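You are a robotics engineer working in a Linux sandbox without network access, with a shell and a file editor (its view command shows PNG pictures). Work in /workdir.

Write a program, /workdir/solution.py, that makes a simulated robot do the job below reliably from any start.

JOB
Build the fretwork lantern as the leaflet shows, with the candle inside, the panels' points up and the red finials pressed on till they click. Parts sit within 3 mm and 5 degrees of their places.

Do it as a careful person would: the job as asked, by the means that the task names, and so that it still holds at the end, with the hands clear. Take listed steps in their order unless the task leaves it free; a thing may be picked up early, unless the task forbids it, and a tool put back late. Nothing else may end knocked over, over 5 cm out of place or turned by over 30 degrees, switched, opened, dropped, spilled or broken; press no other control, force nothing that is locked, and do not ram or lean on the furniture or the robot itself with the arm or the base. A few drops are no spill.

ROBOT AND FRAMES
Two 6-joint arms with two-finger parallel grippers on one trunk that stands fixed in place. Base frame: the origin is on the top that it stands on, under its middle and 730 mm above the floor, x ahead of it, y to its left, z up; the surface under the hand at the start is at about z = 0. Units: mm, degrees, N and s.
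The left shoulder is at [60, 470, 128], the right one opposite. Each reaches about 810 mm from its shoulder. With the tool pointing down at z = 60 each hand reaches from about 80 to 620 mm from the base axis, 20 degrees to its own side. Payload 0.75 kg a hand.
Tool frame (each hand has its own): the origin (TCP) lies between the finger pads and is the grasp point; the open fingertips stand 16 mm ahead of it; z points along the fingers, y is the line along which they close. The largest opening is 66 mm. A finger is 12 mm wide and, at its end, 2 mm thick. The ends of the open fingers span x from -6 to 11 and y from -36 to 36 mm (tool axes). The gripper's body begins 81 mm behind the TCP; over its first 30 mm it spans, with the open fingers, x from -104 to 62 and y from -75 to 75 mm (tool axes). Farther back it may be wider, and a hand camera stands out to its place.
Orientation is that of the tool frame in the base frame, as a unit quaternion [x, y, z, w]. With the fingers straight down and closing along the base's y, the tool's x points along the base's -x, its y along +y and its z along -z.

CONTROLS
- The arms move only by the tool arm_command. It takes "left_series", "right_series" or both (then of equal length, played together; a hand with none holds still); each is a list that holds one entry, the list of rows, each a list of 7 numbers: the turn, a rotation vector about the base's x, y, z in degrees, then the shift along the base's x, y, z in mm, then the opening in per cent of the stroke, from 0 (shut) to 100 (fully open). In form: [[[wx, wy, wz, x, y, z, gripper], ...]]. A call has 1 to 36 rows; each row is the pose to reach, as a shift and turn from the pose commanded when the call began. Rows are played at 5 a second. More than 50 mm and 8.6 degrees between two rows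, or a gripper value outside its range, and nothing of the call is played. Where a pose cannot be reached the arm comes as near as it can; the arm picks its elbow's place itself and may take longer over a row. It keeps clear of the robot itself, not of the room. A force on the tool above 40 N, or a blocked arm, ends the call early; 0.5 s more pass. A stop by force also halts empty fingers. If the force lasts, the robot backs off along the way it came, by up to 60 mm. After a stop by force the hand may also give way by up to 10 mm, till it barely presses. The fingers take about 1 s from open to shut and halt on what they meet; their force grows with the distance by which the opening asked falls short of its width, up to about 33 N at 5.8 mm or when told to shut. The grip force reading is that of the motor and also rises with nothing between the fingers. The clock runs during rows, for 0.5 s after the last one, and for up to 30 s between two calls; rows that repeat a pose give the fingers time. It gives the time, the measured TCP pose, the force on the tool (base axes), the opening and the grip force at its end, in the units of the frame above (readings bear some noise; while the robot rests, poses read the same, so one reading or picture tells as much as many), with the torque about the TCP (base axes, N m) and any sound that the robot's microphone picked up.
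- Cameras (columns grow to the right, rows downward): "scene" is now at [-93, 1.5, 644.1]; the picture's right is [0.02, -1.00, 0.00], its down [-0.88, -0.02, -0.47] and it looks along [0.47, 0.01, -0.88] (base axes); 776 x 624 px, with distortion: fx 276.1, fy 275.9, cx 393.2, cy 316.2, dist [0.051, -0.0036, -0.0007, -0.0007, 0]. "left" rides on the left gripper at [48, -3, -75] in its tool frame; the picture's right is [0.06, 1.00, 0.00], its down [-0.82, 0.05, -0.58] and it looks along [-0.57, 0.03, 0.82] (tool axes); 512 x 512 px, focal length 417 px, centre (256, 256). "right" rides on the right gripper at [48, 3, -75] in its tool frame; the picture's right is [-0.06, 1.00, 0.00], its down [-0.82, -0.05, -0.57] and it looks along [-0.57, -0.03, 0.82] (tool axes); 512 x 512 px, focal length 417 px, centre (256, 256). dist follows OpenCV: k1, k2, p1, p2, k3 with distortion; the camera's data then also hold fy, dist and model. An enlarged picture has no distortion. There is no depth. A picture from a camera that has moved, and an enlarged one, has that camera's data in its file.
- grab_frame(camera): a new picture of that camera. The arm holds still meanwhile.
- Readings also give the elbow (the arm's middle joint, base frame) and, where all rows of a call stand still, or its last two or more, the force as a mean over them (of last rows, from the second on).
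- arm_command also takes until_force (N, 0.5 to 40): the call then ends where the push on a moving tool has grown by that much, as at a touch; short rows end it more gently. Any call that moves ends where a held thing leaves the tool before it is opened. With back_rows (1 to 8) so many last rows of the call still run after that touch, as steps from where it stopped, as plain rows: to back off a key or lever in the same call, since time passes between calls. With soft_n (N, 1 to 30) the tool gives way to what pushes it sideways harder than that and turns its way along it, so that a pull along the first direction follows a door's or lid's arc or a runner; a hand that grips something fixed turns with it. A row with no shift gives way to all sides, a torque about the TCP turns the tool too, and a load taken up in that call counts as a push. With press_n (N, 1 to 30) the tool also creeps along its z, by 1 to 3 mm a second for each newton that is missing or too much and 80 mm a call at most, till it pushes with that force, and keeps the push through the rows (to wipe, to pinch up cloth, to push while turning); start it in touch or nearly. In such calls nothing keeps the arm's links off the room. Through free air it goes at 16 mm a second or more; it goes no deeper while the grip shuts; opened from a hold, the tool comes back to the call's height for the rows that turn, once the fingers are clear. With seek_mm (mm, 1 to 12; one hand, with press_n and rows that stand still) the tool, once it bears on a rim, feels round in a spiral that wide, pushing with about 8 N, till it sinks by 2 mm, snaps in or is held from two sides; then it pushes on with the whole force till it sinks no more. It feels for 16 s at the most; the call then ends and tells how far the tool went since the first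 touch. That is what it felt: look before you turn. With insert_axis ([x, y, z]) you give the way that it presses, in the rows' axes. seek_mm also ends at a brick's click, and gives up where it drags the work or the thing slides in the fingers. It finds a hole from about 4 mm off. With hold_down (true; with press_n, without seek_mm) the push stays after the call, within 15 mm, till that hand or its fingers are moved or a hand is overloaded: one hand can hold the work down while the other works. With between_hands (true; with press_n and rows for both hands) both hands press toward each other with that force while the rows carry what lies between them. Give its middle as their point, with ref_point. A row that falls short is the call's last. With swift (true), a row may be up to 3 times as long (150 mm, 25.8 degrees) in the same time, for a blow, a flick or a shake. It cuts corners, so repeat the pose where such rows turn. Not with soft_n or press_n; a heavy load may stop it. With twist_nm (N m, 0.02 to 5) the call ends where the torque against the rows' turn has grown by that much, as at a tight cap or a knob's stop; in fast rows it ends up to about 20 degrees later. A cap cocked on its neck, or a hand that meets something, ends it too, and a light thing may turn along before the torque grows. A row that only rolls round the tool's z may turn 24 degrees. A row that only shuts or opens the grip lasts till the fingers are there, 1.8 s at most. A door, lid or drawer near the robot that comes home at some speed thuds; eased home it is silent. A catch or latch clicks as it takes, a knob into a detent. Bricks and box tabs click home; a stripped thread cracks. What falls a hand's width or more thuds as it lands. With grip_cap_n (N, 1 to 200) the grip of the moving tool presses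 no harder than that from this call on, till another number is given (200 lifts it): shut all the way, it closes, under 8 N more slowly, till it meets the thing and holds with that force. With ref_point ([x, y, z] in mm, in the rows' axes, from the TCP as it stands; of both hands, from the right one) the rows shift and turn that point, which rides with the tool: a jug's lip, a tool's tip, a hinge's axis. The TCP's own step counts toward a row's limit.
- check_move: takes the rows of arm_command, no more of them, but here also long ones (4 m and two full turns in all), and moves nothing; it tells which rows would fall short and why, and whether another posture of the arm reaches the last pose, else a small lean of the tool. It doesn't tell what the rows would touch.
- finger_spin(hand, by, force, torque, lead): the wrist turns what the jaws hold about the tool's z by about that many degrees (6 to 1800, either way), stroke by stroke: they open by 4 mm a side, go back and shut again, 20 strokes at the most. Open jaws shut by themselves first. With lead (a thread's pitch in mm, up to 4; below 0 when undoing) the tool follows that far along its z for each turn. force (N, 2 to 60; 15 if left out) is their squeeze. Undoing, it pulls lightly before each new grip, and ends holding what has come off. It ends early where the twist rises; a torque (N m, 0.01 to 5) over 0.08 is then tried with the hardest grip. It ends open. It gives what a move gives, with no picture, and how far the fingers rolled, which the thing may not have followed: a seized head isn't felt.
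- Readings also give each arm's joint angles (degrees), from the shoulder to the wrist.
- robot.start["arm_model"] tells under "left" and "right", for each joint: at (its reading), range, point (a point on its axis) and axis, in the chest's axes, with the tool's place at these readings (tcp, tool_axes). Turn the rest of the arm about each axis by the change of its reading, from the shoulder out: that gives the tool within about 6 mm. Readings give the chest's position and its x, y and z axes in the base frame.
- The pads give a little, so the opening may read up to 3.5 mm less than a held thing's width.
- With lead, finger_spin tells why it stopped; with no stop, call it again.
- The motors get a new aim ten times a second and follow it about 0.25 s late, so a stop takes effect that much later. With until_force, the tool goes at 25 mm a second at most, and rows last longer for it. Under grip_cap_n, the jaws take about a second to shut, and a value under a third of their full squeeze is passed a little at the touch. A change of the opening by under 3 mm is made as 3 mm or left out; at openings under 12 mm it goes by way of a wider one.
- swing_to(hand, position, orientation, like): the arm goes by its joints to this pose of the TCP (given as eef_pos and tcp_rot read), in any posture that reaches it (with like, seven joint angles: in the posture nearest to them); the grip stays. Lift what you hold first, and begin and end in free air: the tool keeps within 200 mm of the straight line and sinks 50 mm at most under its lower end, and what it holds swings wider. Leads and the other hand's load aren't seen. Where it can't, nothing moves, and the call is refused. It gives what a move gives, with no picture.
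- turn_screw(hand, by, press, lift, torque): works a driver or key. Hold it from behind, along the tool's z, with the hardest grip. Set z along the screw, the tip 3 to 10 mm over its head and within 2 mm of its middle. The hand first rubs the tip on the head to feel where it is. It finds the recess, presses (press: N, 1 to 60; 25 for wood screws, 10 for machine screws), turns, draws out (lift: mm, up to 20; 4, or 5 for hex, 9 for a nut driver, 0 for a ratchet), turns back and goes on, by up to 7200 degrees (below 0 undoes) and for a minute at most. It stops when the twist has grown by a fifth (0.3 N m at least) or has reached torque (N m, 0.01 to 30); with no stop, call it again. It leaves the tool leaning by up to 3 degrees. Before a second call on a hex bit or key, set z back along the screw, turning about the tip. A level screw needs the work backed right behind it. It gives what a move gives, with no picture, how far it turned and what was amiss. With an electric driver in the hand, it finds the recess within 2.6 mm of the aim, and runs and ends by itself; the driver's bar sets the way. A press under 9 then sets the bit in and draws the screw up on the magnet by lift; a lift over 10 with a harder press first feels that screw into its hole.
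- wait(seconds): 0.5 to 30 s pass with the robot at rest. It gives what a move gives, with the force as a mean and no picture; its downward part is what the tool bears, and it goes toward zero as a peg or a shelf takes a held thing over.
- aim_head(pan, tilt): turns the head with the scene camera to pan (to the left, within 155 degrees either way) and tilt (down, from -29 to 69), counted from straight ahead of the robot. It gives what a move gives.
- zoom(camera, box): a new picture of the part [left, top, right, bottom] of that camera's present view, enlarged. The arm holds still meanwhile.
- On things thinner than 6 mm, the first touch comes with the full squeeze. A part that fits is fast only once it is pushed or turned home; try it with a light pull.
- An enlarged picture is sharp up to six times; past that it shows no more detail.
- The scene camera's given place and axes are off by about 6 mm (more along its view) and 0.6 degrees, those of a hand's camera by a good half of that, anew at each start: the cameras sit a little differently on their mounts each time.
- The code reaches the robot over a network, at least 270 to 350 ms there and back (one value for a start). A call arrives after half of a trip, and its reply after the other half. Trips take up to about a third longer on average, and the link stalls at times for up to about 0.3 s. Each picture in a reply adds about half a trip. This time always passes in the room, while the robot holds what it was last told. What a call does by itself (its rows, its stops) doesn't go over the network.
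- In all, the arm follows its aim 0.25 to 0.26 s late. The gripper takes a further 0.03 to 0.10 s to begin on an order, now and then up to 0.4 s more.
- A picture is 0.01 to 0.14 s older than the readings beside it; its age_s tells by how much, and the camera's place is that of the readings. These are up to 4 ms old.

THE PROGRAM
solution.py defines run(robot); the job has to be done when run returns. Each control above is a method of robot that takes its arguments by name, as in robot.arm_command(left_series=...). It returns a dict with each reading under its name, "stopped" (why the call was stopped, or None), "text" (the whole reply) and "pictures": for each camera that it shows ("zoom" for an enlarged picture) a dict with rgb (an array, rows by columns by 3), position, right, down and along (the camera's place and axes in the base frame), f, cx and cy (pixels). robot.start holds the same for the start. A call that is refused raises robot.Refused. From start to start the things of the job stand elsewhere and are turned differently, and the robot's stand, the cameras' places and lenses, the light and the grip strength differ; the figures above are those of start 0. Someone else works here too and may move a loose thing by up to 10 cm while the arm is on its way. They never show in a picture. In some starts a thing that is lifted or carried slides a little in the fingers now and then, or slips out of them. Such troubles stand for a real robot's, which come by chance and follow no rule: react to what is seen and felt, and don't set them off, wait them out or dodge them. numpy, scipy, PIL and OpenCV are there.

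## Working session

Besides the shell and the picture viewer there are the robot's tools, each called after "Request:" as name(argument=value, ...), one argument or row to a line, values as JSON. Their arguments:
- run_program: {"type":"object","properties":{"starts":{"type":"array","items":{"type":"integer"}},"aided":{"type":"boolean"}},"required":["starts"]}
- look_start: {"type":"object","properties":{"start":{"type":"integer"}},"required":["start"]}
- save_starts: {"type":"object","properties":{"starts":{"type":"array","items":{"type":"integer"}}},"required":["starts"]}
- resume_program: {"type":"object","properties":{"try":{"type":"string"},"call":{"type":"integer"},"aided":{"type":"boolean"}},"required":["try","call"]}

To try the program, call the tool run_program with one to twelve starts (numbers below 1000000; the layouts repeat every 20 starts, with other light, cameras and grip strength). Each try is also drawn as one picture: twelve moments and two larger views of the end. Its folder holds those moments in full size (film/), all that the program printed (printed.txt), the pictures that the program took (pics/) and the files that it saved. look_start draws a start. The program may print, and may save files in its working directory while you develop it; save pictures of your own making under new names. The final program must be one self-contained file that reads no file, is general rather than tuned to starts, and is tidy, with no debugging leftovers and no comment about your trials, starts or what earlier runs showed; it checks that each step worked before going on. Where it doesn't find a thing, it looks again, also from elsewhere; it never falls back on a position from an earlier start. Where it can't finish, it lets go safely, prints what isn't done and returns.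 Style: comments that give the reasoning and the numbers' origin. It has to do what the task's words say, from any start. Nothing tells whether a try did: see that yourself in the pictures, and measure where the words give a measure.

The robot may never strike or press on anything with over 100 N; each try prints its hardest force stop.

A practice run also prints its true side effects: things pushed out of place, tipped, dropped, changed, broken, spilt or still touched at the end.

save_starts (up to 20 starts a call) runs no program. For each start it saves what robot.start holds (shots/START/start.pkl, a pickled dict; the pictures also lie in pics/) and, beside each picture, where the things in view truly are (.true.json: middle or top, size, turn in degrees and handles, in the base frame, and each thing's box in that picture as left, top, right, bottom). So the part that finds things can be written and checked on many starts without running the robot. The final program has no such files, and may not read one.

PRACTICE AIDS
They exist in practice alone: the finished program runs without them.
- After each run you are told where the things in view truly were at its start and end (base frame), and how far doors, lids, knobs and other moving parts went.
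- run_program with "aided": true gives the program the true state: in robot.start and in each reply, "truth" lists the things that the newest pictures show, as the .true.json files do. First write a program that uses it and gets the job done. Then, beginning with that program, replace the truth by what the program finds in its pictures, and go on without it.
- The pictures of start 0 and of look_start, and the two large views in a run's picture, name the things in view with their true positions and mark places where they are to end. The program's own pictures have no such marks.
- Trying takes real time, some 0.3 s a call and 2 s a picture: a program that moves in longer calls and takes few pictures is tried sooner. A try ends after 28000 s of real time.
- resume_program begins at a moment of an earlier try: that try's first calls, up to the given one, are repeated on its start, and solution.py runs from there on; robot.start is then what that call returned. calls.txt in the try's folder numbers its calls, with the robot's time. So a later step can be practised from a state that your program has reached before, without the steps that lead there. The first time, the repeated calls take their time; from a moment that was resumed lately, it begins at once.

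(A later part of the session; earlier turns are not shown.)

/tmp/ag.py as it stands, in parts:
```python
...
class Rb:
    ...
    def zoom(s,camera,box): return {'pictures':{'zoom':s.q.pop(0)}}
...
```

Request:
run_program(
  starts=[3000,3001,3002,3003,3004,3005,3006,3007,3008,3009,3010,3011],
)

```text
start 3000: the program ran to its end; ended at 1443 s after 660 calls; force stops 0; side effects: none; picture: runs/064_start3000/film.png
truly, at the start (base frame, mm): lantern foot middle [220.0, 24.0, 11.0], turned 168.0 degrees; grooved post middle [173.0, 336.0, 75.0], turned 0.0 degrees; fretwork panel middle [303.0, 322.0, 56.0], turned 0.0 degrees; grooved post middle [173.0, 282.0, 75.0], turned 90.0 degrees; fretwork panel middle [303.0, 268.0, 56.0], turned 0.0 degrees; grooved post middle [173.0, 228.0, 75.0], turned -90.0 degrees; fretwork panel middle [303.0, 218.0, 56.0], turned 0.0 degrees; grooved post middle [173.0, 174.0, 75.0], turned 0.0 degrees; fretwork panel middle [303.0, 168.0, 56.0], turned 0.0 degrees; brass candle cup middle [429.0, -285.0, 7.0], turned 40.0 degrees; votive candle middle [160.0, -102.0, 20.0], turned -34.0 degrees; lantern roof middle [348.0, -155.0, 17.0], turned -90.0 degrees; brass cowl middle [40.0, -316.0, 20.0], turned -137.0 degrees; wooden finial middle [341.0, -352.0, 12.0], turned -132.0 degrees; wooden finial middle [384.0, 98.0, 12.0], turned -40.0 degrees; wooden finial middle [362.0, 46.0, 12.0], turned -123.0 degrees
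truly, at the end (base frame, mm): lantern foot middle [242.0, 54.0, 11.0], turned 148.0 degrees; grooved post middle [306.0, 68.0, 77.0], turned -32.0 degrees; fretwork panel middle [281.0, 29.0, 74.0], turned 57.0 degrees; grooved post middle [228.0, 117.0, 77.0], turned 57.0 degrees; grooved post middle [257.0, -10.0, 77.0], turned -123.0 degrees; fretwork panel middle [203.0, 78.0, 74.0], turned 58.0 degrees; grooved post middle [179.0, 39.0, 77.0], turned 149.0 degrees; fretwork panel middle [218.0, 15.0, 74.0], turned -32.0 degrees; lantern roof middle [242.0, 54.0, 132.0], turned -32.0 degrees; brass cowl middle [242.0, 54.0, 150.0], turned 145.0 degrees; wooden finial middle [179.0, 39.0, 149.0], turned -110.0 degrees; wooden finial middle [306.0, 68.0, 149.0], turned -154.0 degrees; wooden finial middle [257.0, -10.0, 149.0], turned -146.0 degrees; wooden finial middle [228.0, 117.0, 149.0], turned 166.0 degrees
The lantern is built.

start 3001: the program ran to its end; ended at 1422 s after 658 calls; force stops 0; side effects: none; picture: runs/064_start3001/film.png
truly, at the start (base frame, mm): lantern foot middle [342.0, 39.0, 11.0], turned 165.0 degrees; grooved post middle [273.0, 336.0, 75.0], turned 0.0 degrees; fretwork panel middle [403.0, 322.0, 56.0], turned 0.0 degrees; grooved post middle [273.0, 282.0, 75.0], turned 90.0 degrees; fretwork panel middle [403.0, 268.0, 56.0], turned 0.0 degrees; grooved post middle [273.0, 228.0, 75.0], turned -90.0 degrees; fretwork panel middle [403.0, 218.0, 56.0], turned 0.0 degrees; grooved post middle [273.0, 174.0, 75.0], turned 0.0 degrees; fretwork panel middle [403.0, 168.0, 56.0], turned 0.0 degrees; brass candle cup middle [96.0, 53.0, 7.0], turned -50.0 degrees; votive candle middle [109.0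, -230.0, 20.0], turned 85.0 degrees; lantern roof middle [418.0, -128.0, 15.0], turned -89.0 degrees; brass cowl middle [216.0, -140.0, 20.0], turned 118.0 degrees; wooden finial middle [280.0, -270.0, 12.0], turned -18.0 degrees; wooden finial middle [342.0, -265.0, 12.0], turned 111.0 degrees; wooden finial middle [435.0, -312.0, 12.0], turned -131.0 degrees
truly, at the end (base frame, mm): lantern foot middle [273.0, 37.0, 11.0], turned 161.0 degrees; grooved post middle [301.0, -22.0, 77.0], turned -109.0 degrees; fretwork panel middle [257.0, -7.0, 74.0], turned 160.0 degrees; grooved post middle [214.0, 9.0, 77.0], turned 160.0 degrees; fretwork panel middle [317.0, 21.0, 74.0], turned 71.0 degrees; grooved post middle [331.0, 65.0, 77.0], turned -19.0 degrees; fretwork panel middle [289.0, 80.0, 74.0], turned -19.0 degrees; grooved post middle [245.0, 96.0, 77.0], turned 71.0 degrees; fretwork panel middle [230.0, 51.0, 74.0], turned -109.0 degrees; brass candle cup middle [273.0, 38.0, 24.0], turned -84.0 degrees; votive candle middle [274.0, 38.0, 40.0], turned 80.0 degrees; lantern roof middle [273.0, 37.0, 132.0], turned -109.0 degrees; brass cowl middle [273.0, 36.0, 150.0], turned 129.0 degrees; wooden finial middle [245.0, 96.0, 149.0], turned 7.0 degrees; wooden finial middle [301.0, -22.0, 149.0], turned 178.0 degrees; wooden finial middle [331.0, 65.0, 149.0], turned -106.0 degrees
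Trouble: the right arm was stopped: stopped in row 7 (right hand): the held thing left the tool; the commanded pose is now the measured one.
The lantern is built.

start 3002: the program ran to its end; ended at 1361 s after 602 calls; force stops 0; side effects: none; picture: runs/064_start3002/film.png
truly, at the start (base frame, mm): lantern foot middle [163.0, 17.0, 11.0], turned 131.0 degrees; grooved post middle [173.0, 336.0, 75.0], turned 0.0 degrees; fretwork panel middle [303.0, 322.0, 56.0], turned 0.0 degrees; grooved post middle [173.0, 282.0, 75.0], turned 90.0 degrees; fretwork panel middle [303.0, 268.0, 56.0], turned 0.0 degrees; grooved post middle [173.0, 228.0, 75.0], turned -90.0 degrees; fretwork panel middle [303.0, 218.0, 56.0], turned 0.0 degrees; grooved post middle [173.0, 174.0, 75.0], turned 0.0 degrees; fretwork panel middle [303.0, 168.0, 56.0], turned 0.0 degrees; brass candle cup middle [142.0, -193.0, 7.0], turned 7.0 degrees; votive candle middle [295.0, -44.0, 20.0], turned 117.0 degrees; lantern roof middle [348.0, -155.0, 17.0], turned -90.0 degrees; brass cowl middle [344.0, -300.0, 20.0], turned 136.0 degrees; wooden finial middle [20.0, -196.0, 12.0], turned -27.0 degrees; wooden finial middle [249.0, -227.0, 12.0], turned 117.0 degrees; wooden finial middle [288.0, 101.0, 12.0], turned 123.0 degrees
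truly, at the end (base frame, mm): lantern foot middle [267.0, 61.0, 11.0], turned 80.0 degrees; grooved post middle [321.0, 98.0, 77.0], turned -10.0 degrees; grooved post middle [230.0, 114.0, 77.0], turned 80.0 degrees; fretwork panel middle [275.0, 106.0, 74.0], turned -11.0 degrees; grooved post middle [304.0, 7.0, 77.0], turned -100.0 degrees; fretwork panel middle [221.0, 70.0, 74.0], turned -100.0 degrees; grooved post middle [213.0, 24.0, 77.0], turned 170.0 degrees; brass candle cup middle [267.0, 61.0, 24.0], turned 24.0 degrees; votive candle middle [268.0, 61.0, 40.0], turned 121.0 degrees; lantern roof middle [267.0, 61.0, 132.0], turned 170.0 degrees; brass cowl middle [268.0, 62.0, 150.0], turned 171.0 degrees; wooden finial middle [213.0, 24.0, 149.0], turned -35.0 degrees; wooden finial middle [230.0, 114.0, 149.0], turned 92.0 degrees; wooden finial middle [304.0, 7.0, 149.0], turned 171.0 degrees; wooden finial middle [321.0, 98.0, 149.0], turned -49.0 degrees
The lantern is built.

start 3003: the program ran to its end; ended at 1314 s after 599 calls; force stops 0; side effects: none; picture: runs/064_start3003/film.png
truly, at the start (base frame, mm): lantern foot middle [228.0, 40.0, 11.0], turned -85.0 degrees; grooved post middle [173.0, 336.0, 75.0], turned 0.0 degrees; fretwork panel middle [303.0, 322.0, 56.0], turned 0.0 degrees; grooved post middle [173.0, 282.0, 75.0], turned 90.0 degrees; fretwork panel middle [303.0, 268.0, 56.0], turned 0.0 degrees; grooved post middle [173.0, 228.0, 75.0], turned -90.0 degrees; fretwork panel middle [303.0, 218.0, 56.0], turned 0.0 degrees; grooved post middle [173.0, 174.0, 75.0], turned 0.0 degrees; fretwork panel middle [303.0, 168.0, 56.0], turned 0.0 degrees; brass candle cup middle [177.0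, -354.0, 7.0], turned -34.0 degrees; votive candle middle [339.0, -47.0, 20.0], turned 141.0 degrees; lantern roof middle [348.0, -155.0, 17.0], turned -90.0 degrees; brass cowl middle [20.0, -289.0, 20.0], turned 144.0 degrees; wooden finial middle [98.0, -332.0, 12.0], turned -17.0 degrees; wooden finial middle [27.0, -76.0, 12.0], turned -121.0 degrees; wooden finial middle [82.0, -84.0, 12.0], turned 78.0 degrees
truly, at the end (base frame, mm): lantern foot middle [242.0, 40.0, 11.0], turned -110.0 degrees; grooved post middle [183.0, 12.0, 77.0], turned 160.0 degrees; fretwork panel middle [285.0, 25.0, 74.0], turned 70.0 degrees; grooved post middle [214.0, 99.0, 77.0], turned 70.0 degrees; fretwork panel middle [258.0, 84.0, 74.0], turned -20.0 degrees; grooved post middle [270.0, -18.0, 77.0], turned -110.0 degrees; fretwork panel middle [198.0, 56.0, 74.0], turned -109.0 degrees; grooved post middle [301.0, 68.0, 77.0], turned -20.0 degrees; fretwork panel middle [227.0, -3.0, 74.0], turned 161.0 degrees; brass candle cup middle [242.0, 41.0, 24.0], turned -84.0 degrees; votive candle middle [243.0, 40.0, 40.0], turned 136.0 degrees; lantern roof middle [242.0, 41.0, 132.0], turned -110.0 degrees; brass cowl middle [242.0, 42.0, 150.0], turned 109.0 degrees; wooden finial middle [301.0, 68.0, 149.0], turned -104.0 degrees; wooden finial middle [183.0, 12.0, 149.0], turned 174.0 degrees; wooden finial middle [214.0, 99.0, 149.0], turned 41.0 degrees
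The lantern is built.

start 3004: the program ran to its end; ended at 1319 s after 592 calls; force stops 0; side effects: none; picture: runs/064_start3004/film.png
truly, at the start (base frame, mm): lantern foot middle [274.0, 1.0, 11.0], turned -96.0 degrees; grooved post middle [173.0, 336.0, 75.0], turned 0.0 degrees; fretwork panel middle [303.0, 322.0, 56.0], turned 0.0 degrees; grooved post middle [173.0, 282.0, 75.0], turned 90.0 degrees; fretwork panel middle [303.0, 268.0, 56.0], turned 0.0 degrees; grooved post middle [173.0, 228.0, 75.0], turned -90.0 degrees; fretwork panel middle [303.0, 218.0, 56.0], turned 0.0 degrees; grooved post middle [173.0, 174.0, 75.0], turned 0.0 degrees; fretwork panel middle [303.0, 168.0, 56.0], turned 0.0 degrees; brass candle cup middle [117.0, -346.0, 7.0], turned -74.0 degrees; votive candle middle [205.0, -247.0, 20.0], turned -50.0 degrees; lantern roof middle [348.0, -155.0, 17.0], turned -90.0 degrees; brass cowl middle [454.0, -298.0, 20.0], turned -39.0 degrees; wooden finial middle [153.0, -104.0, 12.0], turned -131.0 degrees; wooden finial middle [80.0, -181.0, 12.0], turned 163.0 degrees; wooden finial middle [104.0, -286.0, 12.0], turned 137.0 degrees
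truly, at the end (base frame, mm): lantern foot middle [280.0, 46.0, 11.0], turned -109.0 degrees; grooved post middle [339.0, 75.0, 77.0], turned -19.0 degrees; fretwork panel middle [324.0, 30.0, 74.0], turned 71.0 degrees; grooved post middle [252.0, 104.0, 77.0], turned 71.0 degrees; fretwork panel middle [296.0, 90.0, 74.0], turned -19.0 degrees; grooved post middle [309.0, -13.0, 77.0], turned -109.0 degrees; fretwork panel middle [236.0, 61.0, 74.0], turned -109.0 degrees; grooved post middle [222.0, 17.0, 77.0], turned 162.0 degrees; fretwork panel middle [266.0, 2.0, 74.0], turned 161.0 degrees; brass candle cup middle [280.0, 46.0, 24.0], turned -168.0 degrees; votive candle middle [281.0, 47.0, 40.0], turned -41.0 degrees; lantern roof middle [280.0, 46.0, 132.0], turned -109.0 degrees; brass cowl middle [281.0, 47.0, 150.0], turned 2.0 degrees; wooden finial middle [339.0, 75.0, 149.0], turned 179.0 degrees; wooden finial middle [222.0, 17.0, 149.0], turned 159.0 degrees; wooden finial middle [252.0, 105.0, 149.0], turned 42.0 degrees
Trouble: the candle isn't where it was.
The lantern is built.

start 3005: the program ran to its end; ended at 1838 s after 855 calls; force stops 0; side effects: none; picture: runs/064_start3005/film.png
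truly, at the start (base frame, mm): lantern foot middle [108.0, 209.0, 11.0], turned 134.0 degrees; grooved post middle [223.0, 286.0, 75.0], turned 0.0 degrees; fretwork panel middle [353.0, 272.0, 56.0], turned 0.0 degrees; grooved post middle [223.0, 232.0, 75.0], turned 90.0 degrees; fretwork panel middle [353.0, 218.0, 56.0], turned 0.0 degrees; grooved post middle [223.0, 178.0, 75.0], turned -90.0 degrees; fretwork panel middle [353.0, 168.0, 56.0], turned 0.0 degrees; grooved post middle [223.0, 124.0, 75.0], turned 0.0 degrees; fretwork panel middle [353.0, 118.0, 56.0], turned 0.0 degrees; brass candle cup middle [241.0, -238.0, 7.0], turned 68.0 degrees; votive candle middle [386.0, -37.0, 20.0], turned 10.0 degrees; lantern roof middle [398.0, -205.0, 17.0], turned -90.0 degrees; brass cowl middle [91.0, -244.0, 20.0], turned 33.0 degrees; wooden finial middle [300.0, -401.0, 12.0], turned 104.0 degrees; wooden finial middle [326.0, 63.0, 12.0], turned -43.0 degrees; wooden finial middle [257.0, 38.0, 12.0], turned -90.0 degrees
truly, at the end (base frame, mm): lantern foot middle [292.0, 11.0, 11.0], turned -107.0 degrees; grooved post middle [261.0, 68.0, 77.0], turned 73.0 degrees; fretwork panel middle [279.0, -33.0, 74.0], turned 163.0 degrees; grooved post middle [234.0, -20.0, 77.0], turned 163.0 degrees; grooved post middle [349.0, 42.0, 77.0], turned -16.0 degrees; grooved post middle [323.0, -46.0, 77.0], turned -107.0 degrees; fretwork panel middle [248.0, 24.0, 74.0], turned -107.0 degrees; votive candle middle [292.0, 10.0, 40.0], turned 37.0 degrees; lantern roof middle [292.0, 11.0, 132.0], turned -17.0 degrees; brass cowl middle [291.0, 10.0, 150.0], turned -55.0 degrees; wooden finial middle [234.0, -20.0, 149.0], turned -157.0 degrees;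 wooden finial middle [349.0, 42.0, 149.0], turned 130.0 degrees; wooden finial middle [261.0, 68.0, 149.0], turned 15.0 degrees; wooden finial middle [323.0, -46.0, 149.0], turned -103.0 degrees; sliding fretwork lid middle [106.0, 740.0, 22.0], turned -90.0 degrees
Trouble: the left arm was stopped: stopped in row 17 (left hand): the held thing left the tool; the commanded pose is now the measured one.
Trouble: the lantern isn't where it was.
Trouble: the finial sticks on its way in.
Trouble: the right arm was stopped: stopped in row 6 (right hand): the held thing left the tool; the commanded pose is now the measured one.
The lantern is built.

start 3006: the program ran to its end; ended at 1311 s after 589 calls; force stops 0; side effects: none; picture: runs/064_start3006/film.png
truly, at the start (base frame, mm): lantern foot middle [190.0, 42.0, 11.0], turned -89.0 degrees; grooved post middle [173.0, 336.0, 75.0], turned 0.0 degrees; fretwork panel middle [303.0, 322.0, 56.0], turned 0.0 degrees; grooved post middle [173.0, 282.0, 75.0], turned 90.0 degrees; fretwork panel middle [303.0, 268.0, 56.0], turned 0.0 degrees; grooved post middle [173.0, 228.0, 75.0], turned -90.0 degrees; fretwork panel middle [303.0, 218.0, 56.0], turned 0.0 degrees; grooved post middle [173.0, 174.0, 75.0], turned 0.0 degrees; fretwork panel middle [303.0, 168.0, 56.0], turned 0.0 degrees; brass candle cup middle [66.0, -161.0, 7.0], turned -152.0 degrees; votive candle middle [150.0, -76.0, 20.0], turned 18.0 degrees; lantern roof middle [348.0, -155.0, 17.0], turned -90.0 degrees; brass cowl middle [316.0, 22.0, 20.0], turned 96.0 degrees; wooden finial middle [222.0, -220.0, 12.0], turned 128.0 degrees; wooden finial middle [165.0, -340.0, 12.0], turned -39.0 degrees; wooden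 finial middle [252.0, -292.0, 12.0], turned 70.0 degrees
truly, at the end (base frame, mm): lantern foot middle [257.0, 39.0, 11.0], turned -110.0 degrees; grooved post middle [198.0, 12.0, 77.0], turned 160.0 degrees; fretwork panel middle [300.0, 23.0, 74.0], turned 70.0 degrees; grooved post middle [230.0, 99.0, 77.0], turned 69.0 degrees; fretwork panel middle [273.0, 83.0, 74.0], turned -21.0 degrees; grooved post middle [284.0, -20.0, 77.0], turned -110.0 degrees; fretwork panel middle [214.0, 55.0, 74.0], turned -110.0 degrees; grooved post middle [316.0, 67.0, 77.0], turned -20.0 degrees; fretwork panel middle [242.0, -3.0, 74.0], turned 159.0 degrees; brass candle cup middle [257.0, 40.0, 24.0], turned -157.0 degrees; votive candle middle [258.0, 39.0, 40.0], turned 13.0 degrees; lantern roof middle [257.0, 39.0, 132.0], turned -20.0 degrees; brass cowl middle [258.0, 38.0, 150.0], turned 104.0 degrees; wooden finial middle [284.0, -20.0, 149.0], turned 123.0 degrees; wooden finial middle [198.0, 12.0, 149.0], turned -90.0 degrees; wooden finial middle [230.0, 99.0, 149.0], turned 95.0 degrees
The lantern is built.

start 3007: the program ran to its end; ended at 1393 s after 606 calls; force stops 0; side effects: none; picture: runs/064_start3007/film.png
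truly, at the start (base frame, mm): lantern foot middle [175.0, -36.0, 11.0], turned 37.0 degrees; grooved post middle [173.0, 336.0, 75.0], turned 0.0 degrees; fretwork panel middle [303.0, 322.0, 56.0], turned 0.0 degrees; grooved post middle [173.0, 282.0, 75.0], turned 90.0 degrees; fretwork panel middle [303.0, 268.0, 56.0], turned 0.0 degrees; grooved post middle [173.0, 228.0, 75.0], turned -90.0 degrees; fretwork panel middle [303.0, 218.0, 56.0], turned 0.0 degrees; grooved post middle [173.0, 174.0, 75.0], turned 0.0 degrees; fretwork panel middle [303.0, 168.0, 56.0], turned 0.0 degrees; brass candle cup middle [203.0, -280.0, 7.0], turned 0.0 degrees; votive candle middle [109.0, -173.0, 20.0], turned 37.0 degrees; lantern roof middle [359.0, -154.0, 17.0], turned -94.0 degrees; brass cowl middle [272.0, -381.0, 20.0], turned 103.0 degrees; wooden finial middle [-10.0, -204.0, 12.0], turned -68.0 degrees; wooden finial middle [18.0, 91.0, 12.0], turned 13.0 degrees; wooden finial middle [47.0, -130.0, 12.0], turned 5.0 degrees
truly, at the end (base frame, mm): lantern foot middle [259.0, 44.0, 11.0], turned 70.0 degrees; grooved post middle [318.0, 72.0, 77.0], turned -20.0 degrees; fretwork panel middle [303.0, 29.0, 74.0], turned 70.0 degrees; grooved post middle [231.0, 103.0, 77.0], turned 70.0 degrees; fretwork panel middle [274.0, 87.0, 74.0], turned -20.0 degrees; grooved post middle [287.0, -15.0, 77.0], turned -110.0 degrees; fretwork panel middle [216.0, 60.0, 74.0], turned -110.0 degrees; grooved post middle [200.0, 16.0, 77.0], turned 160.0 degrees; fretwork panel middle [244.0, 1.0, 74.0], turned 160.0 degrees; brass candle cup middle [260.0, 44.0, 24.0], turned -6.0 degrees; votive candle middle [260.0, 45.0, 40.0], turned -13.0 degrees; lantern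 roof middle [259.0, 44.0, 132.0], turned -20.0 degrees; brass cowl middle [259.0, 45.0, 150.0], turned 159.0 degrees; wooden finial middle [200.0, 16.0, 149.0], turned -133.0 degrees; wooden finial middle [287.0, -15.0, 149.0], turned 79.0 degrees; wooden finial middle [231.0, 103.0, 149.0], turned -31.0 degrees
The lantern is built.

start 3008: the program ran to its end; ended at 1336 s after 589 calls; force stops 0; side effects: none; picture: runs/064_start3008/film.png
truly, at the start (base frame, mm): lantern foot middle [345.0, 14.0, 11.0], turned 114.0 degrees; grooved post middle [273.0, 336.0, 75.0], turned 0.0 degrees; fretwork panel middle [403.0, 322.0, 56.0], turned 0.0 degrees; grooved post middle [273.0, 282.0, 75.0], turned 90.0 degrees; fretwork panel middle [403.0, 268.0, 56.0], turned 0.0 degrees; grooved post middle [273.0, 228.0, 75.0], turned -90.0 degrees; fretwork panel middle [403.0, 218.0, 56.0], turned 0.0 degrees; grooved post middle [273.0, 174.0, 75.0], turned 0.0 degrees; fretwork panel middle [403.0, 168.0, 56.0], turned 0.0 degrees; brass candle cup middle [71.0, -155.0, 7.0], turned 108.0 degrees; votive candle middle [243.0, -334.0, 20.0], turned 145.0 degrees; lantern roof middle [394.0, -205.0, 14.0], turned -97.0 degrees; brass cowl middle [530.0, -343.0, 20.0], turned 41.0 degrees; wooden finial middle [77.0, 145.0, 12.0], turned -52.0 degrees; wooden finial middle [157.0, -76.0, 12.0], turned 97.0 degrees; wooden finial middle [263.0, -252.0, 12.0], turned 37.0 degrees
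truly, at the end (base frame, mm): lantern foot middle [269.0, 38.0, 11.0], turned 160.0 degrees; grooved post middle [210.0, 10.0, 77.0], turned 159.0 degrees; fretwork panel middle [312.0, 22.0, 74.0], turned 70.0 degrees; grooved post middle [241.0, 97.0, 77.0], turned 71.0 degrees; fretwork panel middle [285.0, 81.0, 74.0], turned -20.0 degrees; grooved post middle [296.0, -21.0, 77.0], turned -110.0 degrees; fretwork panel middle [226.0, 53.0, 74.0], turned -110.0 degrees; grooved post middle [328.0, 65.0, 77.0], turned -20.0 degrees; fretwork panel middle [253.0, -6.0, 74.0], turned 160.0 degrees; brass candle cup middle [269.0, 38.0, 24.0], turned 88.0 degrees; votive candle middle [269.0, 38.0, 40.0], turned -174.0 degrees; lantern roof middle [269.0, 38.0, 132.0], turned 160.0 degrees; brass cowl middle [270.0, 37.0, 150.0], turned 97.0 degrees; wooden finial middle [210.0, 10.0, 149.0], turned -54.0 degrees; wooden finial middle [241.0, 97.0, 149.0], turned 62.0 degrees; wooden finial middle [296.0, -21.0, 149.0], turned -12.0 degrees
Trouble: the foot isn't where it was.
The lantern is built.

start 3009: the program ran to its end; ended at 1459 s after 656 calls; force stops 0; side effects: none; picture: runs/064_start3009/film.png
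truly, at the start (base frame, mm): lantern foot middle [109.0, 232.0, 11.0], turned -30.0 degrees; grooved post middle [273.0, 336.0, 75.0], turned 0.0 degrees; fretwork panel middle [403.0, 322.0, 56.0], turned 0.0 degrees; grooved post middle [273.0, 282.0, 75.0], turned 90.0 degrees; fretwork panel middle [403.0, 268.0, 56.0], turned 0.0 degrees; grooved post middle [273.0, 228.0, 75.0], turned -90.0 degrees; fretwork panel middle [403.0, 218.0, 56.0], turned 0.0 degrees; grooved post middle [273.0, 174.0, 75.0], turned 0.0 degrees; fretwork panel middle [403.0, 168.0, 56.0], turned 0.0 degrees; brass candle cup middle [414.0, 57.0, 7.0], turned -171.0 degrees; votive candle middle [163.0, -150.0, 20.0], turned -67.0 degrees; lantern roof middle [454.0, -181.0, 17.0], turned -88.0 degrees; brass cowl middle [367.0, -318.0, 20.0], turned 157.0 degrees; wooden finial middle [475.0, 126.0, 12.0], turned 69.0 degrees; wooden finial middle [227.0, -300.0, 12.0], turned 180.0 degrees; wooden finial middle [398.0, -16.0, 12.0], turned 169.0 degrees
truly, at the end (base frame, mm): lantern foot middle [268.0, 46.0, 11.0], turned -19.0 degrees; grooved post middle [210.0, 17.0, 77.0], turned 161.0 degrees; grooved post middle [239.0, 104.0, 77.0], turned 72.0 degrees; grooved post middle [297.0, -13.0, 77.0], turned -109.0 degrees; fretwork panel middle [224.0, 60.0, 74.0], turned 71.0 degrees; fretwork panel middle [253.0, 1.0, 74.0], turned 161.0 degrees; votive candle middle [268.0, 47.0, 40.0], turned -101.0 degrees; lantern roof middle [268.0, 45.0, 132.0], turned -108.0 degrees; brass cowl middle [268.0, 46.0, 150.0], turned -162.0 degrees; wooden finial middle [326.0, 74.0, 149.0], turned -20.0 degrees; wooden finial middle [210.0, 17.0, 149.0], turned 176.0 degrees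; wooden finial middle [297.0, -13.0, 149.0], turned -151.0 degrees; wooden finial middle [239.0, 104.0, 149.0], turned 59.0 degrees; sliding fretwork lid middle [156.0, 790.0, 22.0], turned -90.0 degrees
Trouble: the finial isn't where it was.
The lantern is built.

start 3010: the program ran to its end; ended at 1388 s after 590 calls; force stops 0; side effects: none; picture: runs/064_start3010/film.png
truly, at the start (base frame, mm): lantern foot middle [246.0, 8.0, 11.0], turned -93.0 degrees; grooved post middle [173.0, 336.0, 75.0], turned 0.0 degrees; fretwork panel middle [303.0, 322.0, 56.0], turned 0.0 degrees; grooved post middle [173.0, 282.0, 75.0], turned 90.0 degrees; fretwork panel middle [303.0, 268.0, 56.0], turned 0.0 degrees; grooved post middle [173.0, 228.0, 75.0], turned -90.0 degrees; fretwork panel middle [303.0, 218.0, 56.0], turned 0.0 degrees; grooved post middle [173.0, 174.0, 75.0], turned 0.0 degrees; fretwork panel middle [303.0, 168.0, 56.0], turned 0.0 degrees; brass candle cup middle [42.0, -166.0, 7.0], turned -49.0 degrees; votive candle middle [383.0, 9.0, 20.0], turned 137.0 degrees; lantern roof middle [348.0, -155.0, 17.0], turned -90.0 degrees; brass cowl middle [207.0, -284.0, 20.0], turned -100.0 degrees; wooden finial middle [230.0, -186.0, 12.0], turned 90.0 degrees; wooden finial middle [116.0, 14.0, 12.0], turned -22.0 degrees; wooden finial middle [76.0, -34.0, 12.0], turned 59.0 degrees
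truly, at the end (base frame, mm): lantern foot middle [261.0, 43.0, 11.0], turned -109.0 degrees; grooved post middle [202.0, 14.0, 77.0], turned 161.0 degrees; grooved post middle [233.0, 101.0, 77.0], turned 71.0 degrees; grooved post middle [289.0, -16.0, 77.0], turned -109.0 degrees; fretwork panel middle [218.0, 58.0, 74.0], turned -109.0 degrees; fretwork panel middle [246.0, -1.0, 74.0], turned 161.0 degrees; votive candle middle [262.0, 41.0, 40.0], turned 132.0 degrees; lantern roof middle [261.0, 43.0, 132.0], turned -19.0 degrees; brass cowl middle [261.0, 44.0, 150.0], turned -75.0 degrees; wooden finial middle [289.0, -16.0, 149.0], turned 101.0 degrees; wooden finial middle [320.0, 71.0, 149.0], turned -46.0 degrees; wooden finial middle [202.0, 14.0, 149.0], turned 83.0 degrees; wooden finial middle [233.0, 101.0, 149.0], turned 157.0 degrees
The lantern is built.

start 3011: the program ran to its end; ended at 1382 s after 603 calls; force stops 0; side effects: none; picture: runs/064_start3011/film.png
truly, at the start (base frame, mm): lantern foot middle [419.0, -57.0, 11.0], turned -92.0 degrees; grooved post middle [273.0, 236.0, 75.0], turned 0.0 degrees; fretwork panel middle [403.0, 222.0, 56.0], turned 0.0 degrees; grooved post middle [273.0, 182.0, 75.0], turned 90.0 degrees; fretwork panel middle [403.0, 168.0, 56.0], turned 0.0 degrees; grooved post middle [273.0, 128.0, 75.0], turned -90.0 degrees; fretwork panel middle [403.0, 118.0, 56.0], turned 0.0 degrees; grooved post middle [273.0, 74.0, 75.0], turned 0.0 degrees; fretwork panel middle [403.0, 68.0, 56.0], turned 0.0 degrees; brass candle cup middle [247.0, -23.0, 7.0], turned 142.0 degrees; votive candle middle [228.0, -223.0, 20.0], turned -68.0 degrees; lantern roof middle [448.0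, -255.0, 17.0], turned -90.0 degrees; brass cowl middle [40.0, -187.0, 20.0], turned 37.0 degrees; wooden finial middle [396.0, -350.0, 12.0], turned 55.0 degrees; wooden finial middle [248.0, -130.0, 12.0], turned -13.0 degrees; wooden finial middle [325.0, -399.0, 12.0], turned -145.0 degrees
truly, at the end (base frame, mm): lantern foot middle [158.0, 191.0, 11.0], turned -100.0 degrees; grooved post middle [211.0, 229.0, 77.0], turned -9.0 degrees; fretwork panel middle [113.0, 200.0, 74.0], turned 80.0 degrees; grooved post middle [104.0, 154.0, 77.0], turned 170.0 degrees; fretwork panel middle [149.0, 146.0, 74.0], turned -10.0 degrees; grooved post middle [195.0, 138.0, 77.0], turned -100.0 degrees; grooved post middle [120.0, 245.0, 77.0], turned 80.0 degrees; votive candle middle [159.0, 190.0, 40.0], turned -63.0 degrees; lantern roof middle [158.0, 191.0, 132.0], turned 170.0 degrees; brass cowl middle [159.0, 192.0, 150.0], turned -18.0 degrees; wooden finial middle [211.0, 229.0, 149.0], turned 171.0 degrees; wooden finial middle [104.0, 154.0, 149.0], turned -27.0 degrees; wooden finial middle [195.0, 138.0, 149.0], turned -161.0 degrees; wooden finial middle [120.0, 245.0, 149.0], turned -149.0 degrees; sliding fretwork lid middle [156.0, 690.0, 22.0], turned -90.0 degrees
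Trouble: the finial isn't where it was.
The lantern is built.
```

View /workdir/runs/064_start3005/film.png

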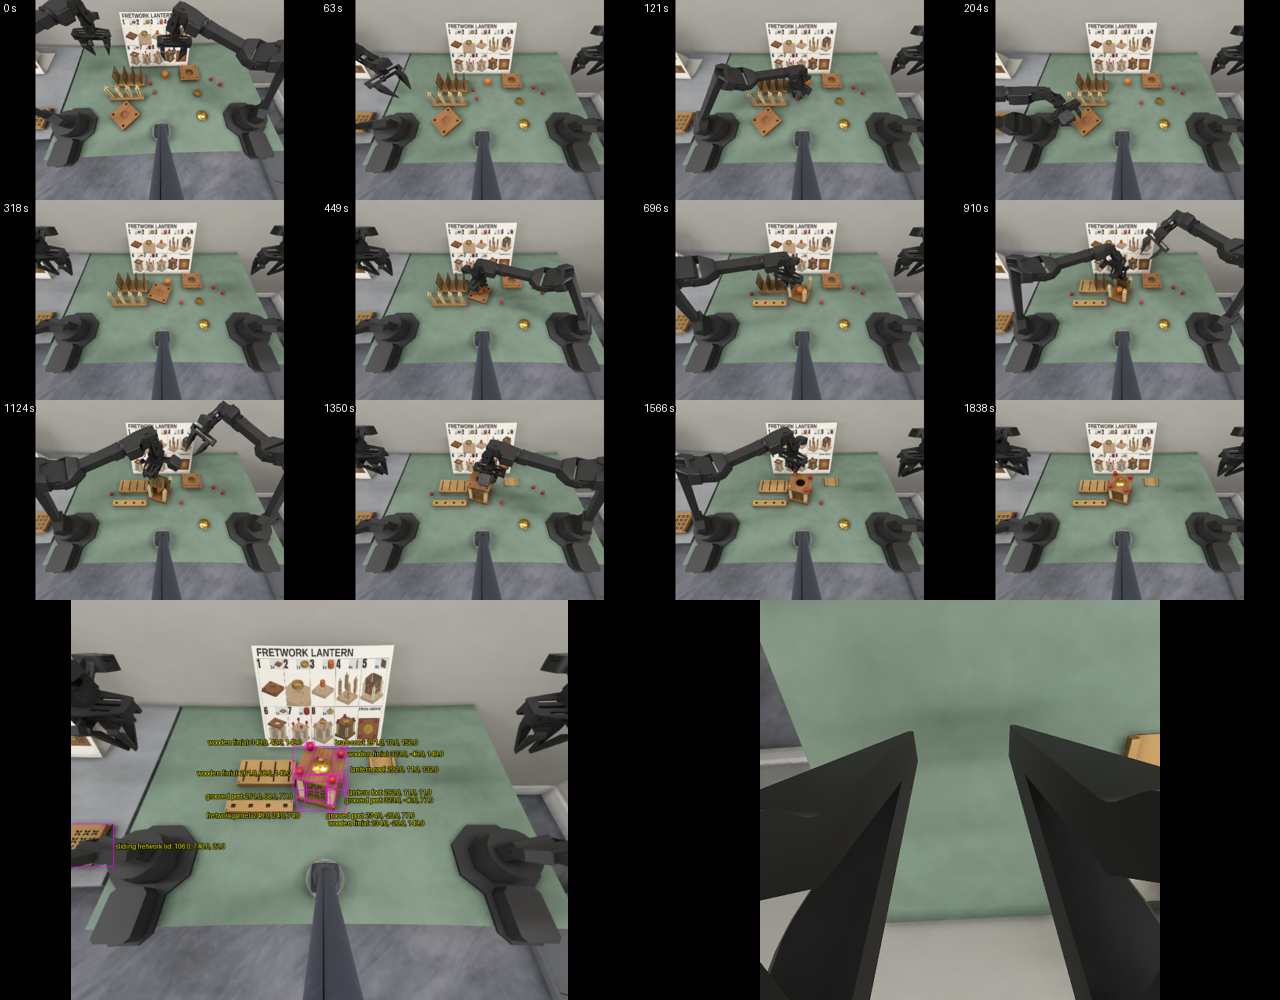

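```bash
cd /workdir && ls runs/064_start3000 runs/064_start3000/film; ls dev; cat runs/064_start3005/printed.txt; cat dev/sum.py | head -40
```

```text
runs/064_start3000:
calls.txt
film
film.png
pics
printed.txt
solution.py

runs/064_start3000/film:
00_0s.png
01_43s.png
02_91s.png
03_160s.png
04_231s.png
05_341s.png
06_482s.png
07_661s.png
08_915s.png
09_1069s.png
10_1253s.png
11_1443s.png
__pycache__
build.py
cal0.pkl
common.py
cp.py
crop.py
ed.py
entries.py
final_ctx11a.py
hands.pkl
held.pkl
kin.py
layouts.py
lg
lib0.py
lint.py
load.py
mock.py
mockall
mont.py
own.pkl
plot.py
posts.pkl
resume.txt
src_ctx10
src_ctx11a
src_ctx12
src_ctx13
src_ctx14a
src_ctx15a
src_ctx15b
src_ctx8
src_ctx9
stats.py
sum.py
t_body.py
t_det.py
t_fine.py
t_foot.py
t_hand.py
t_head.py
t_inj.py
t_jam.py
t_measure.py
t_one.py
t_ov.py
t_plan.py
t_post.py
t_reach.py
t_refind.py
t_rest.py
t_run.py
t_self.py
t_tiles.py
t_tumble.py
t_waist.py
Trouble: the left arm was stopped: stopped in row 17 (left hand): the held thing left the tool; the commanded pose is now the measured one.
Trouble: the lantern isn't where it was.
Trouble: the finial sticks on its way in.
Trouble: the right arm was stopped: stopped in row 6 (right hand): the held thing left the tool; the commanded pose is now the measured one.
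The lantern is built.
"""sum.py RUN: troubles, tries and the like per start"""
import sys,glob,re
for f in sorted(glob.glob('/workdir/runs/%s_*/log.txt'%sys.argv[1]),key=lambda f:int(f.split('start')[1].split('/')[0])):
    L=open(f).read().split('\n'); out=[]; kind=None; n=0
    for l in L:
        m=re.match(r'\d+ \d+ (\w+) (direct|RELAY|ASIDE)',l)
        if m: kind=m.group(1)
        if ' try ' in l: n+=1
        if 'checkpoint install' in l: out.append('%s%d'%(kind[:2],n)); n=0
    print(f.split('/')[-2],' '.join(out),L[-2].split()[:2])
    for l in L:
        if 'TROUBLE' in l or 'Traceback' in l or 'lantern moved' in l: print('     ',re.sub(' +',' ',l)[:130])
```

```bash
cd /workdir && cat > /tmp/m.py <<'EOF'
import glob,sys,cv2,numpy as np
run=sys.argv[1]
rows=[]
for d in sorted(glob.glob('/workdir/runs/%s_*'%run)):
    z=sorted(glob.glob(d+'/pics/*zoom*.png'),key=lambda f:int(f.split('/')[-1].split('_')[0]))
    ims=[cv2.resize(cv2.imread(f),(256,206)) for f in (z[-1],)]
    for im in ims: cv2.putText(im,d.split('start')[1],(4,16),0,0.5,(255,255,255),1)
    rows.append(ims[0])
while len(rows)%4: rows.append(rows[0]*0)
cv2.imwrite('/tmp/ends.png',np.vstack([np.hstack(rows[i:i+4]) for i in range(0,len(rows),4)]))
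EOF
python3 /tmp/m.py 064; ls runs/064_start3000/pics | tail -8; ls runs/064_start3000/pics | wc -l
```

```text
706_right.json
706_right.png
707_zoom.json
707_zoom.png
711_right.json
711_right.png
712_zoom.json
712_zoom.png
506
```

View /workdir/runs/064_start3000/film.png

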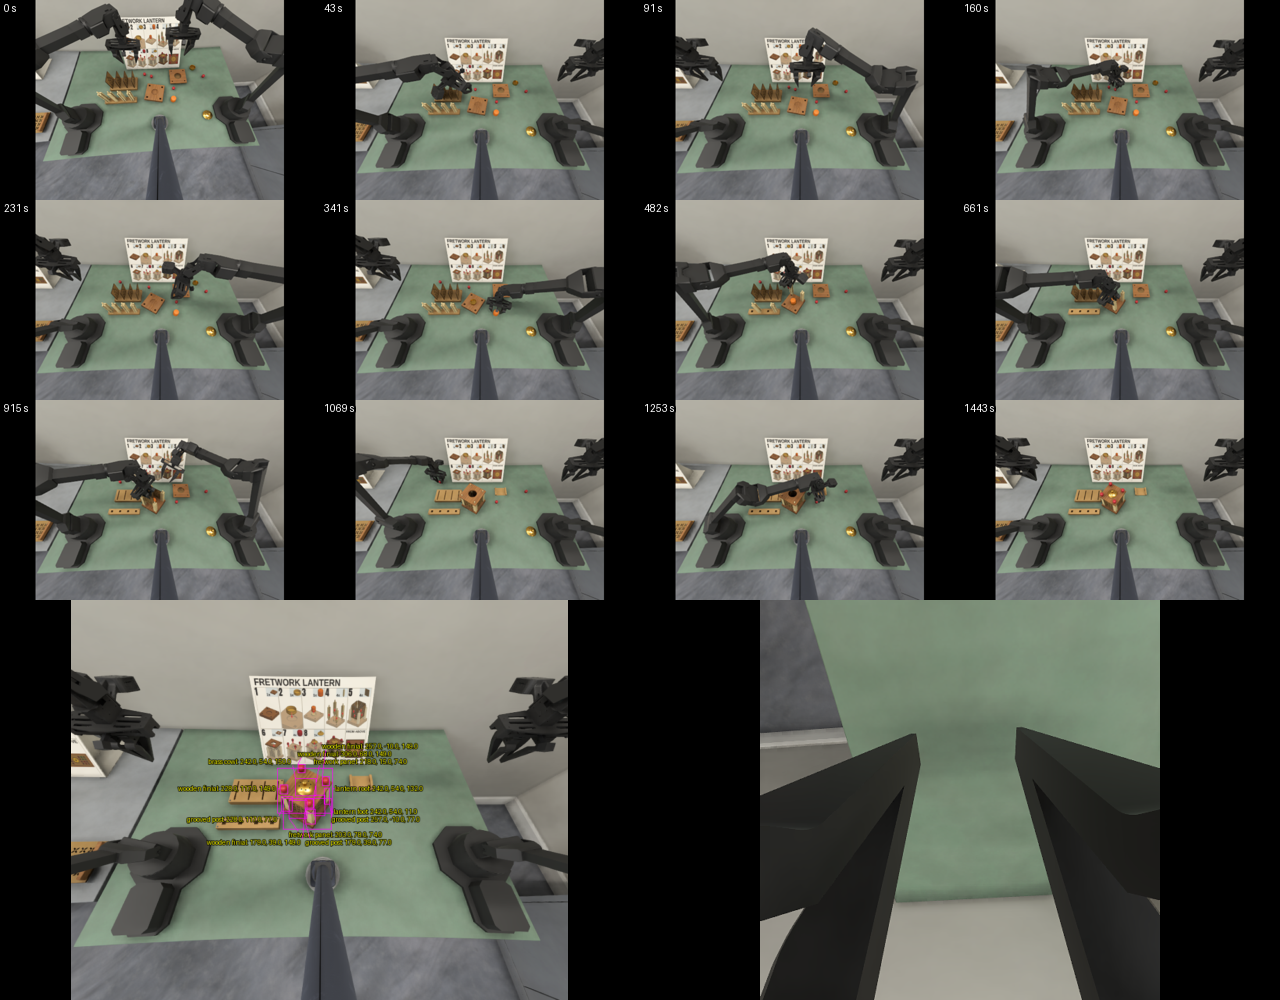

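View /tmp/ends.png

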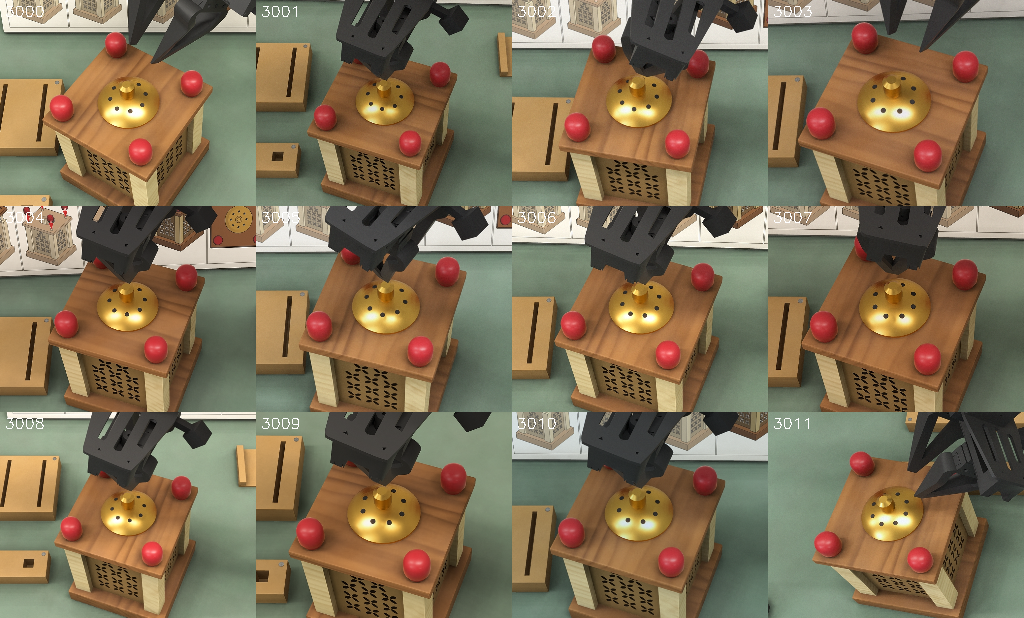

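```bash
cd /workdir && for d in runs/064_*; do echo $d $(grep -c -i "snap\|click" $d/calls.txt) $(grep -c -i "thud" $d/calls.txt); done; sed -n 1,6p runs/064_start3005/calls.txt | cut -c1-200
```

```text
runs/064_start3000 0 0
runs/064_start3001 0 0
runs/064_start3002 0 0
runs/064_start3003 0 0
runs/064_start3004 0 0
runs/064_start3005 0 0
runs/064_start3006 0 0
runs/064_start3007 0 0
runs/064_start3008 0 0
runs/064_start3009 0 0
runs/064_start3010 0 0
runs/064_start3011 0 0
1 1.3 s aim_head
2 1.6 s grab_frame
3 2.9 s swing_to
4 6.4 s arm_command
5 7.5 s swing_to
6 12.4 s arm_command
```

```bash
cd /workdir && ls runs/064_start3003/pics | head -20; python3 - <<'EOF'
import glob,cv2,numpy as np
d='/workdir/runs/064_start3003/pics/'
z=sorted(glob.glob(d+'*zoom.png'),key=lambda f:int(f.split('/')[-1].split('_')[0]))
print(len(z)); 
for f in z[:8]: print(f,cv2.imread(f).shape)
EOF
ls *.png notes* 2>/dev/null | head -30
```

```text
000_left.json
000_left.png
000_right.json
000_right.png
000_scene.json
000_scene.png
002_scene.json
002_scene.png
009_scene.json
009_scene.png
010_zoom.json
010_zoom.png
011_zoom.json
011_zoom.png
012_zoom.json
012_zoom.png
013_zoom.json
013_zoom.png
014_zoom.json
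014_zoom.png
96
/workdir/runs/064_start3003/pics/010_zoom.png (628, 776, 3)
/workdir/runs/064_start3003/pics/011_zoom.png (628, 776, 3)
/workdir/runs/064_start3003/pics/012_zoom.png (628, 776, 3)
/workdir/runs/064_start3003/pics/013_zoom.png (628, 776, 3)
/workdir/runs/064_start3003/pics/014_zoom.png (628, 776, 3)
/workdir/runs/064_start3003/pics/015_zoom.png (628, 776, 3)
/workdir/runs/064_start3003/pics/061_zoom.png (628, 776, 3)
/workdir/runs/064_start3003/pics/063_zoom.png (628, 776, 3)
```

```bash
cd /workdir && python3 - <<'EOF'
import glob,cv2,numpy as np,json
# side views of the panels, taken by the lookout hand while the other sets a panel, one per start
rows=[]
for d in sorted(glob.glob('/workdir/runs/064_*')):
    z=sorted(glob.glob(d+'/pics/*zoom.png'),key=lambda f:int(f.split('/')[-1].split('_')[0]))
    side=[f for f in z if cv2.imread(f).shape[0]==cv2.imread(f).shape[1]]
    if not side: continue
    im=cv2.resize(cv2.imread(side[len(side)//2]),(320,320)); cv2.putText(im,d[-4:],(4,16),0,0.5,(255,255,255),1); rows.append(im)
while len(rows)%4: rows.append(rows[0]*0)
cv2.imwrite('/tmp/side.png',np.vstack([np.hstack(rows[i:i+4]) for i in range(0,len(rows),4)]))
EOF
ls /workdir /workdir/runs | head -30; ls runs/001*/ runs/002*/ 2>/dev/null | head -40
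```

```text
/workdir:
dev
pics
runs
shots
solution.py
src
start0

/workdir/runs:
027_start1
027_start3
027_start4
028_start10
028_start11
028_start12
028_start13
028_start2
028_start5
028_start6
028_start7
028_start8
028_start9
029_start6
030_start11
030_start13
030_start14
030_start16
030_start17
```

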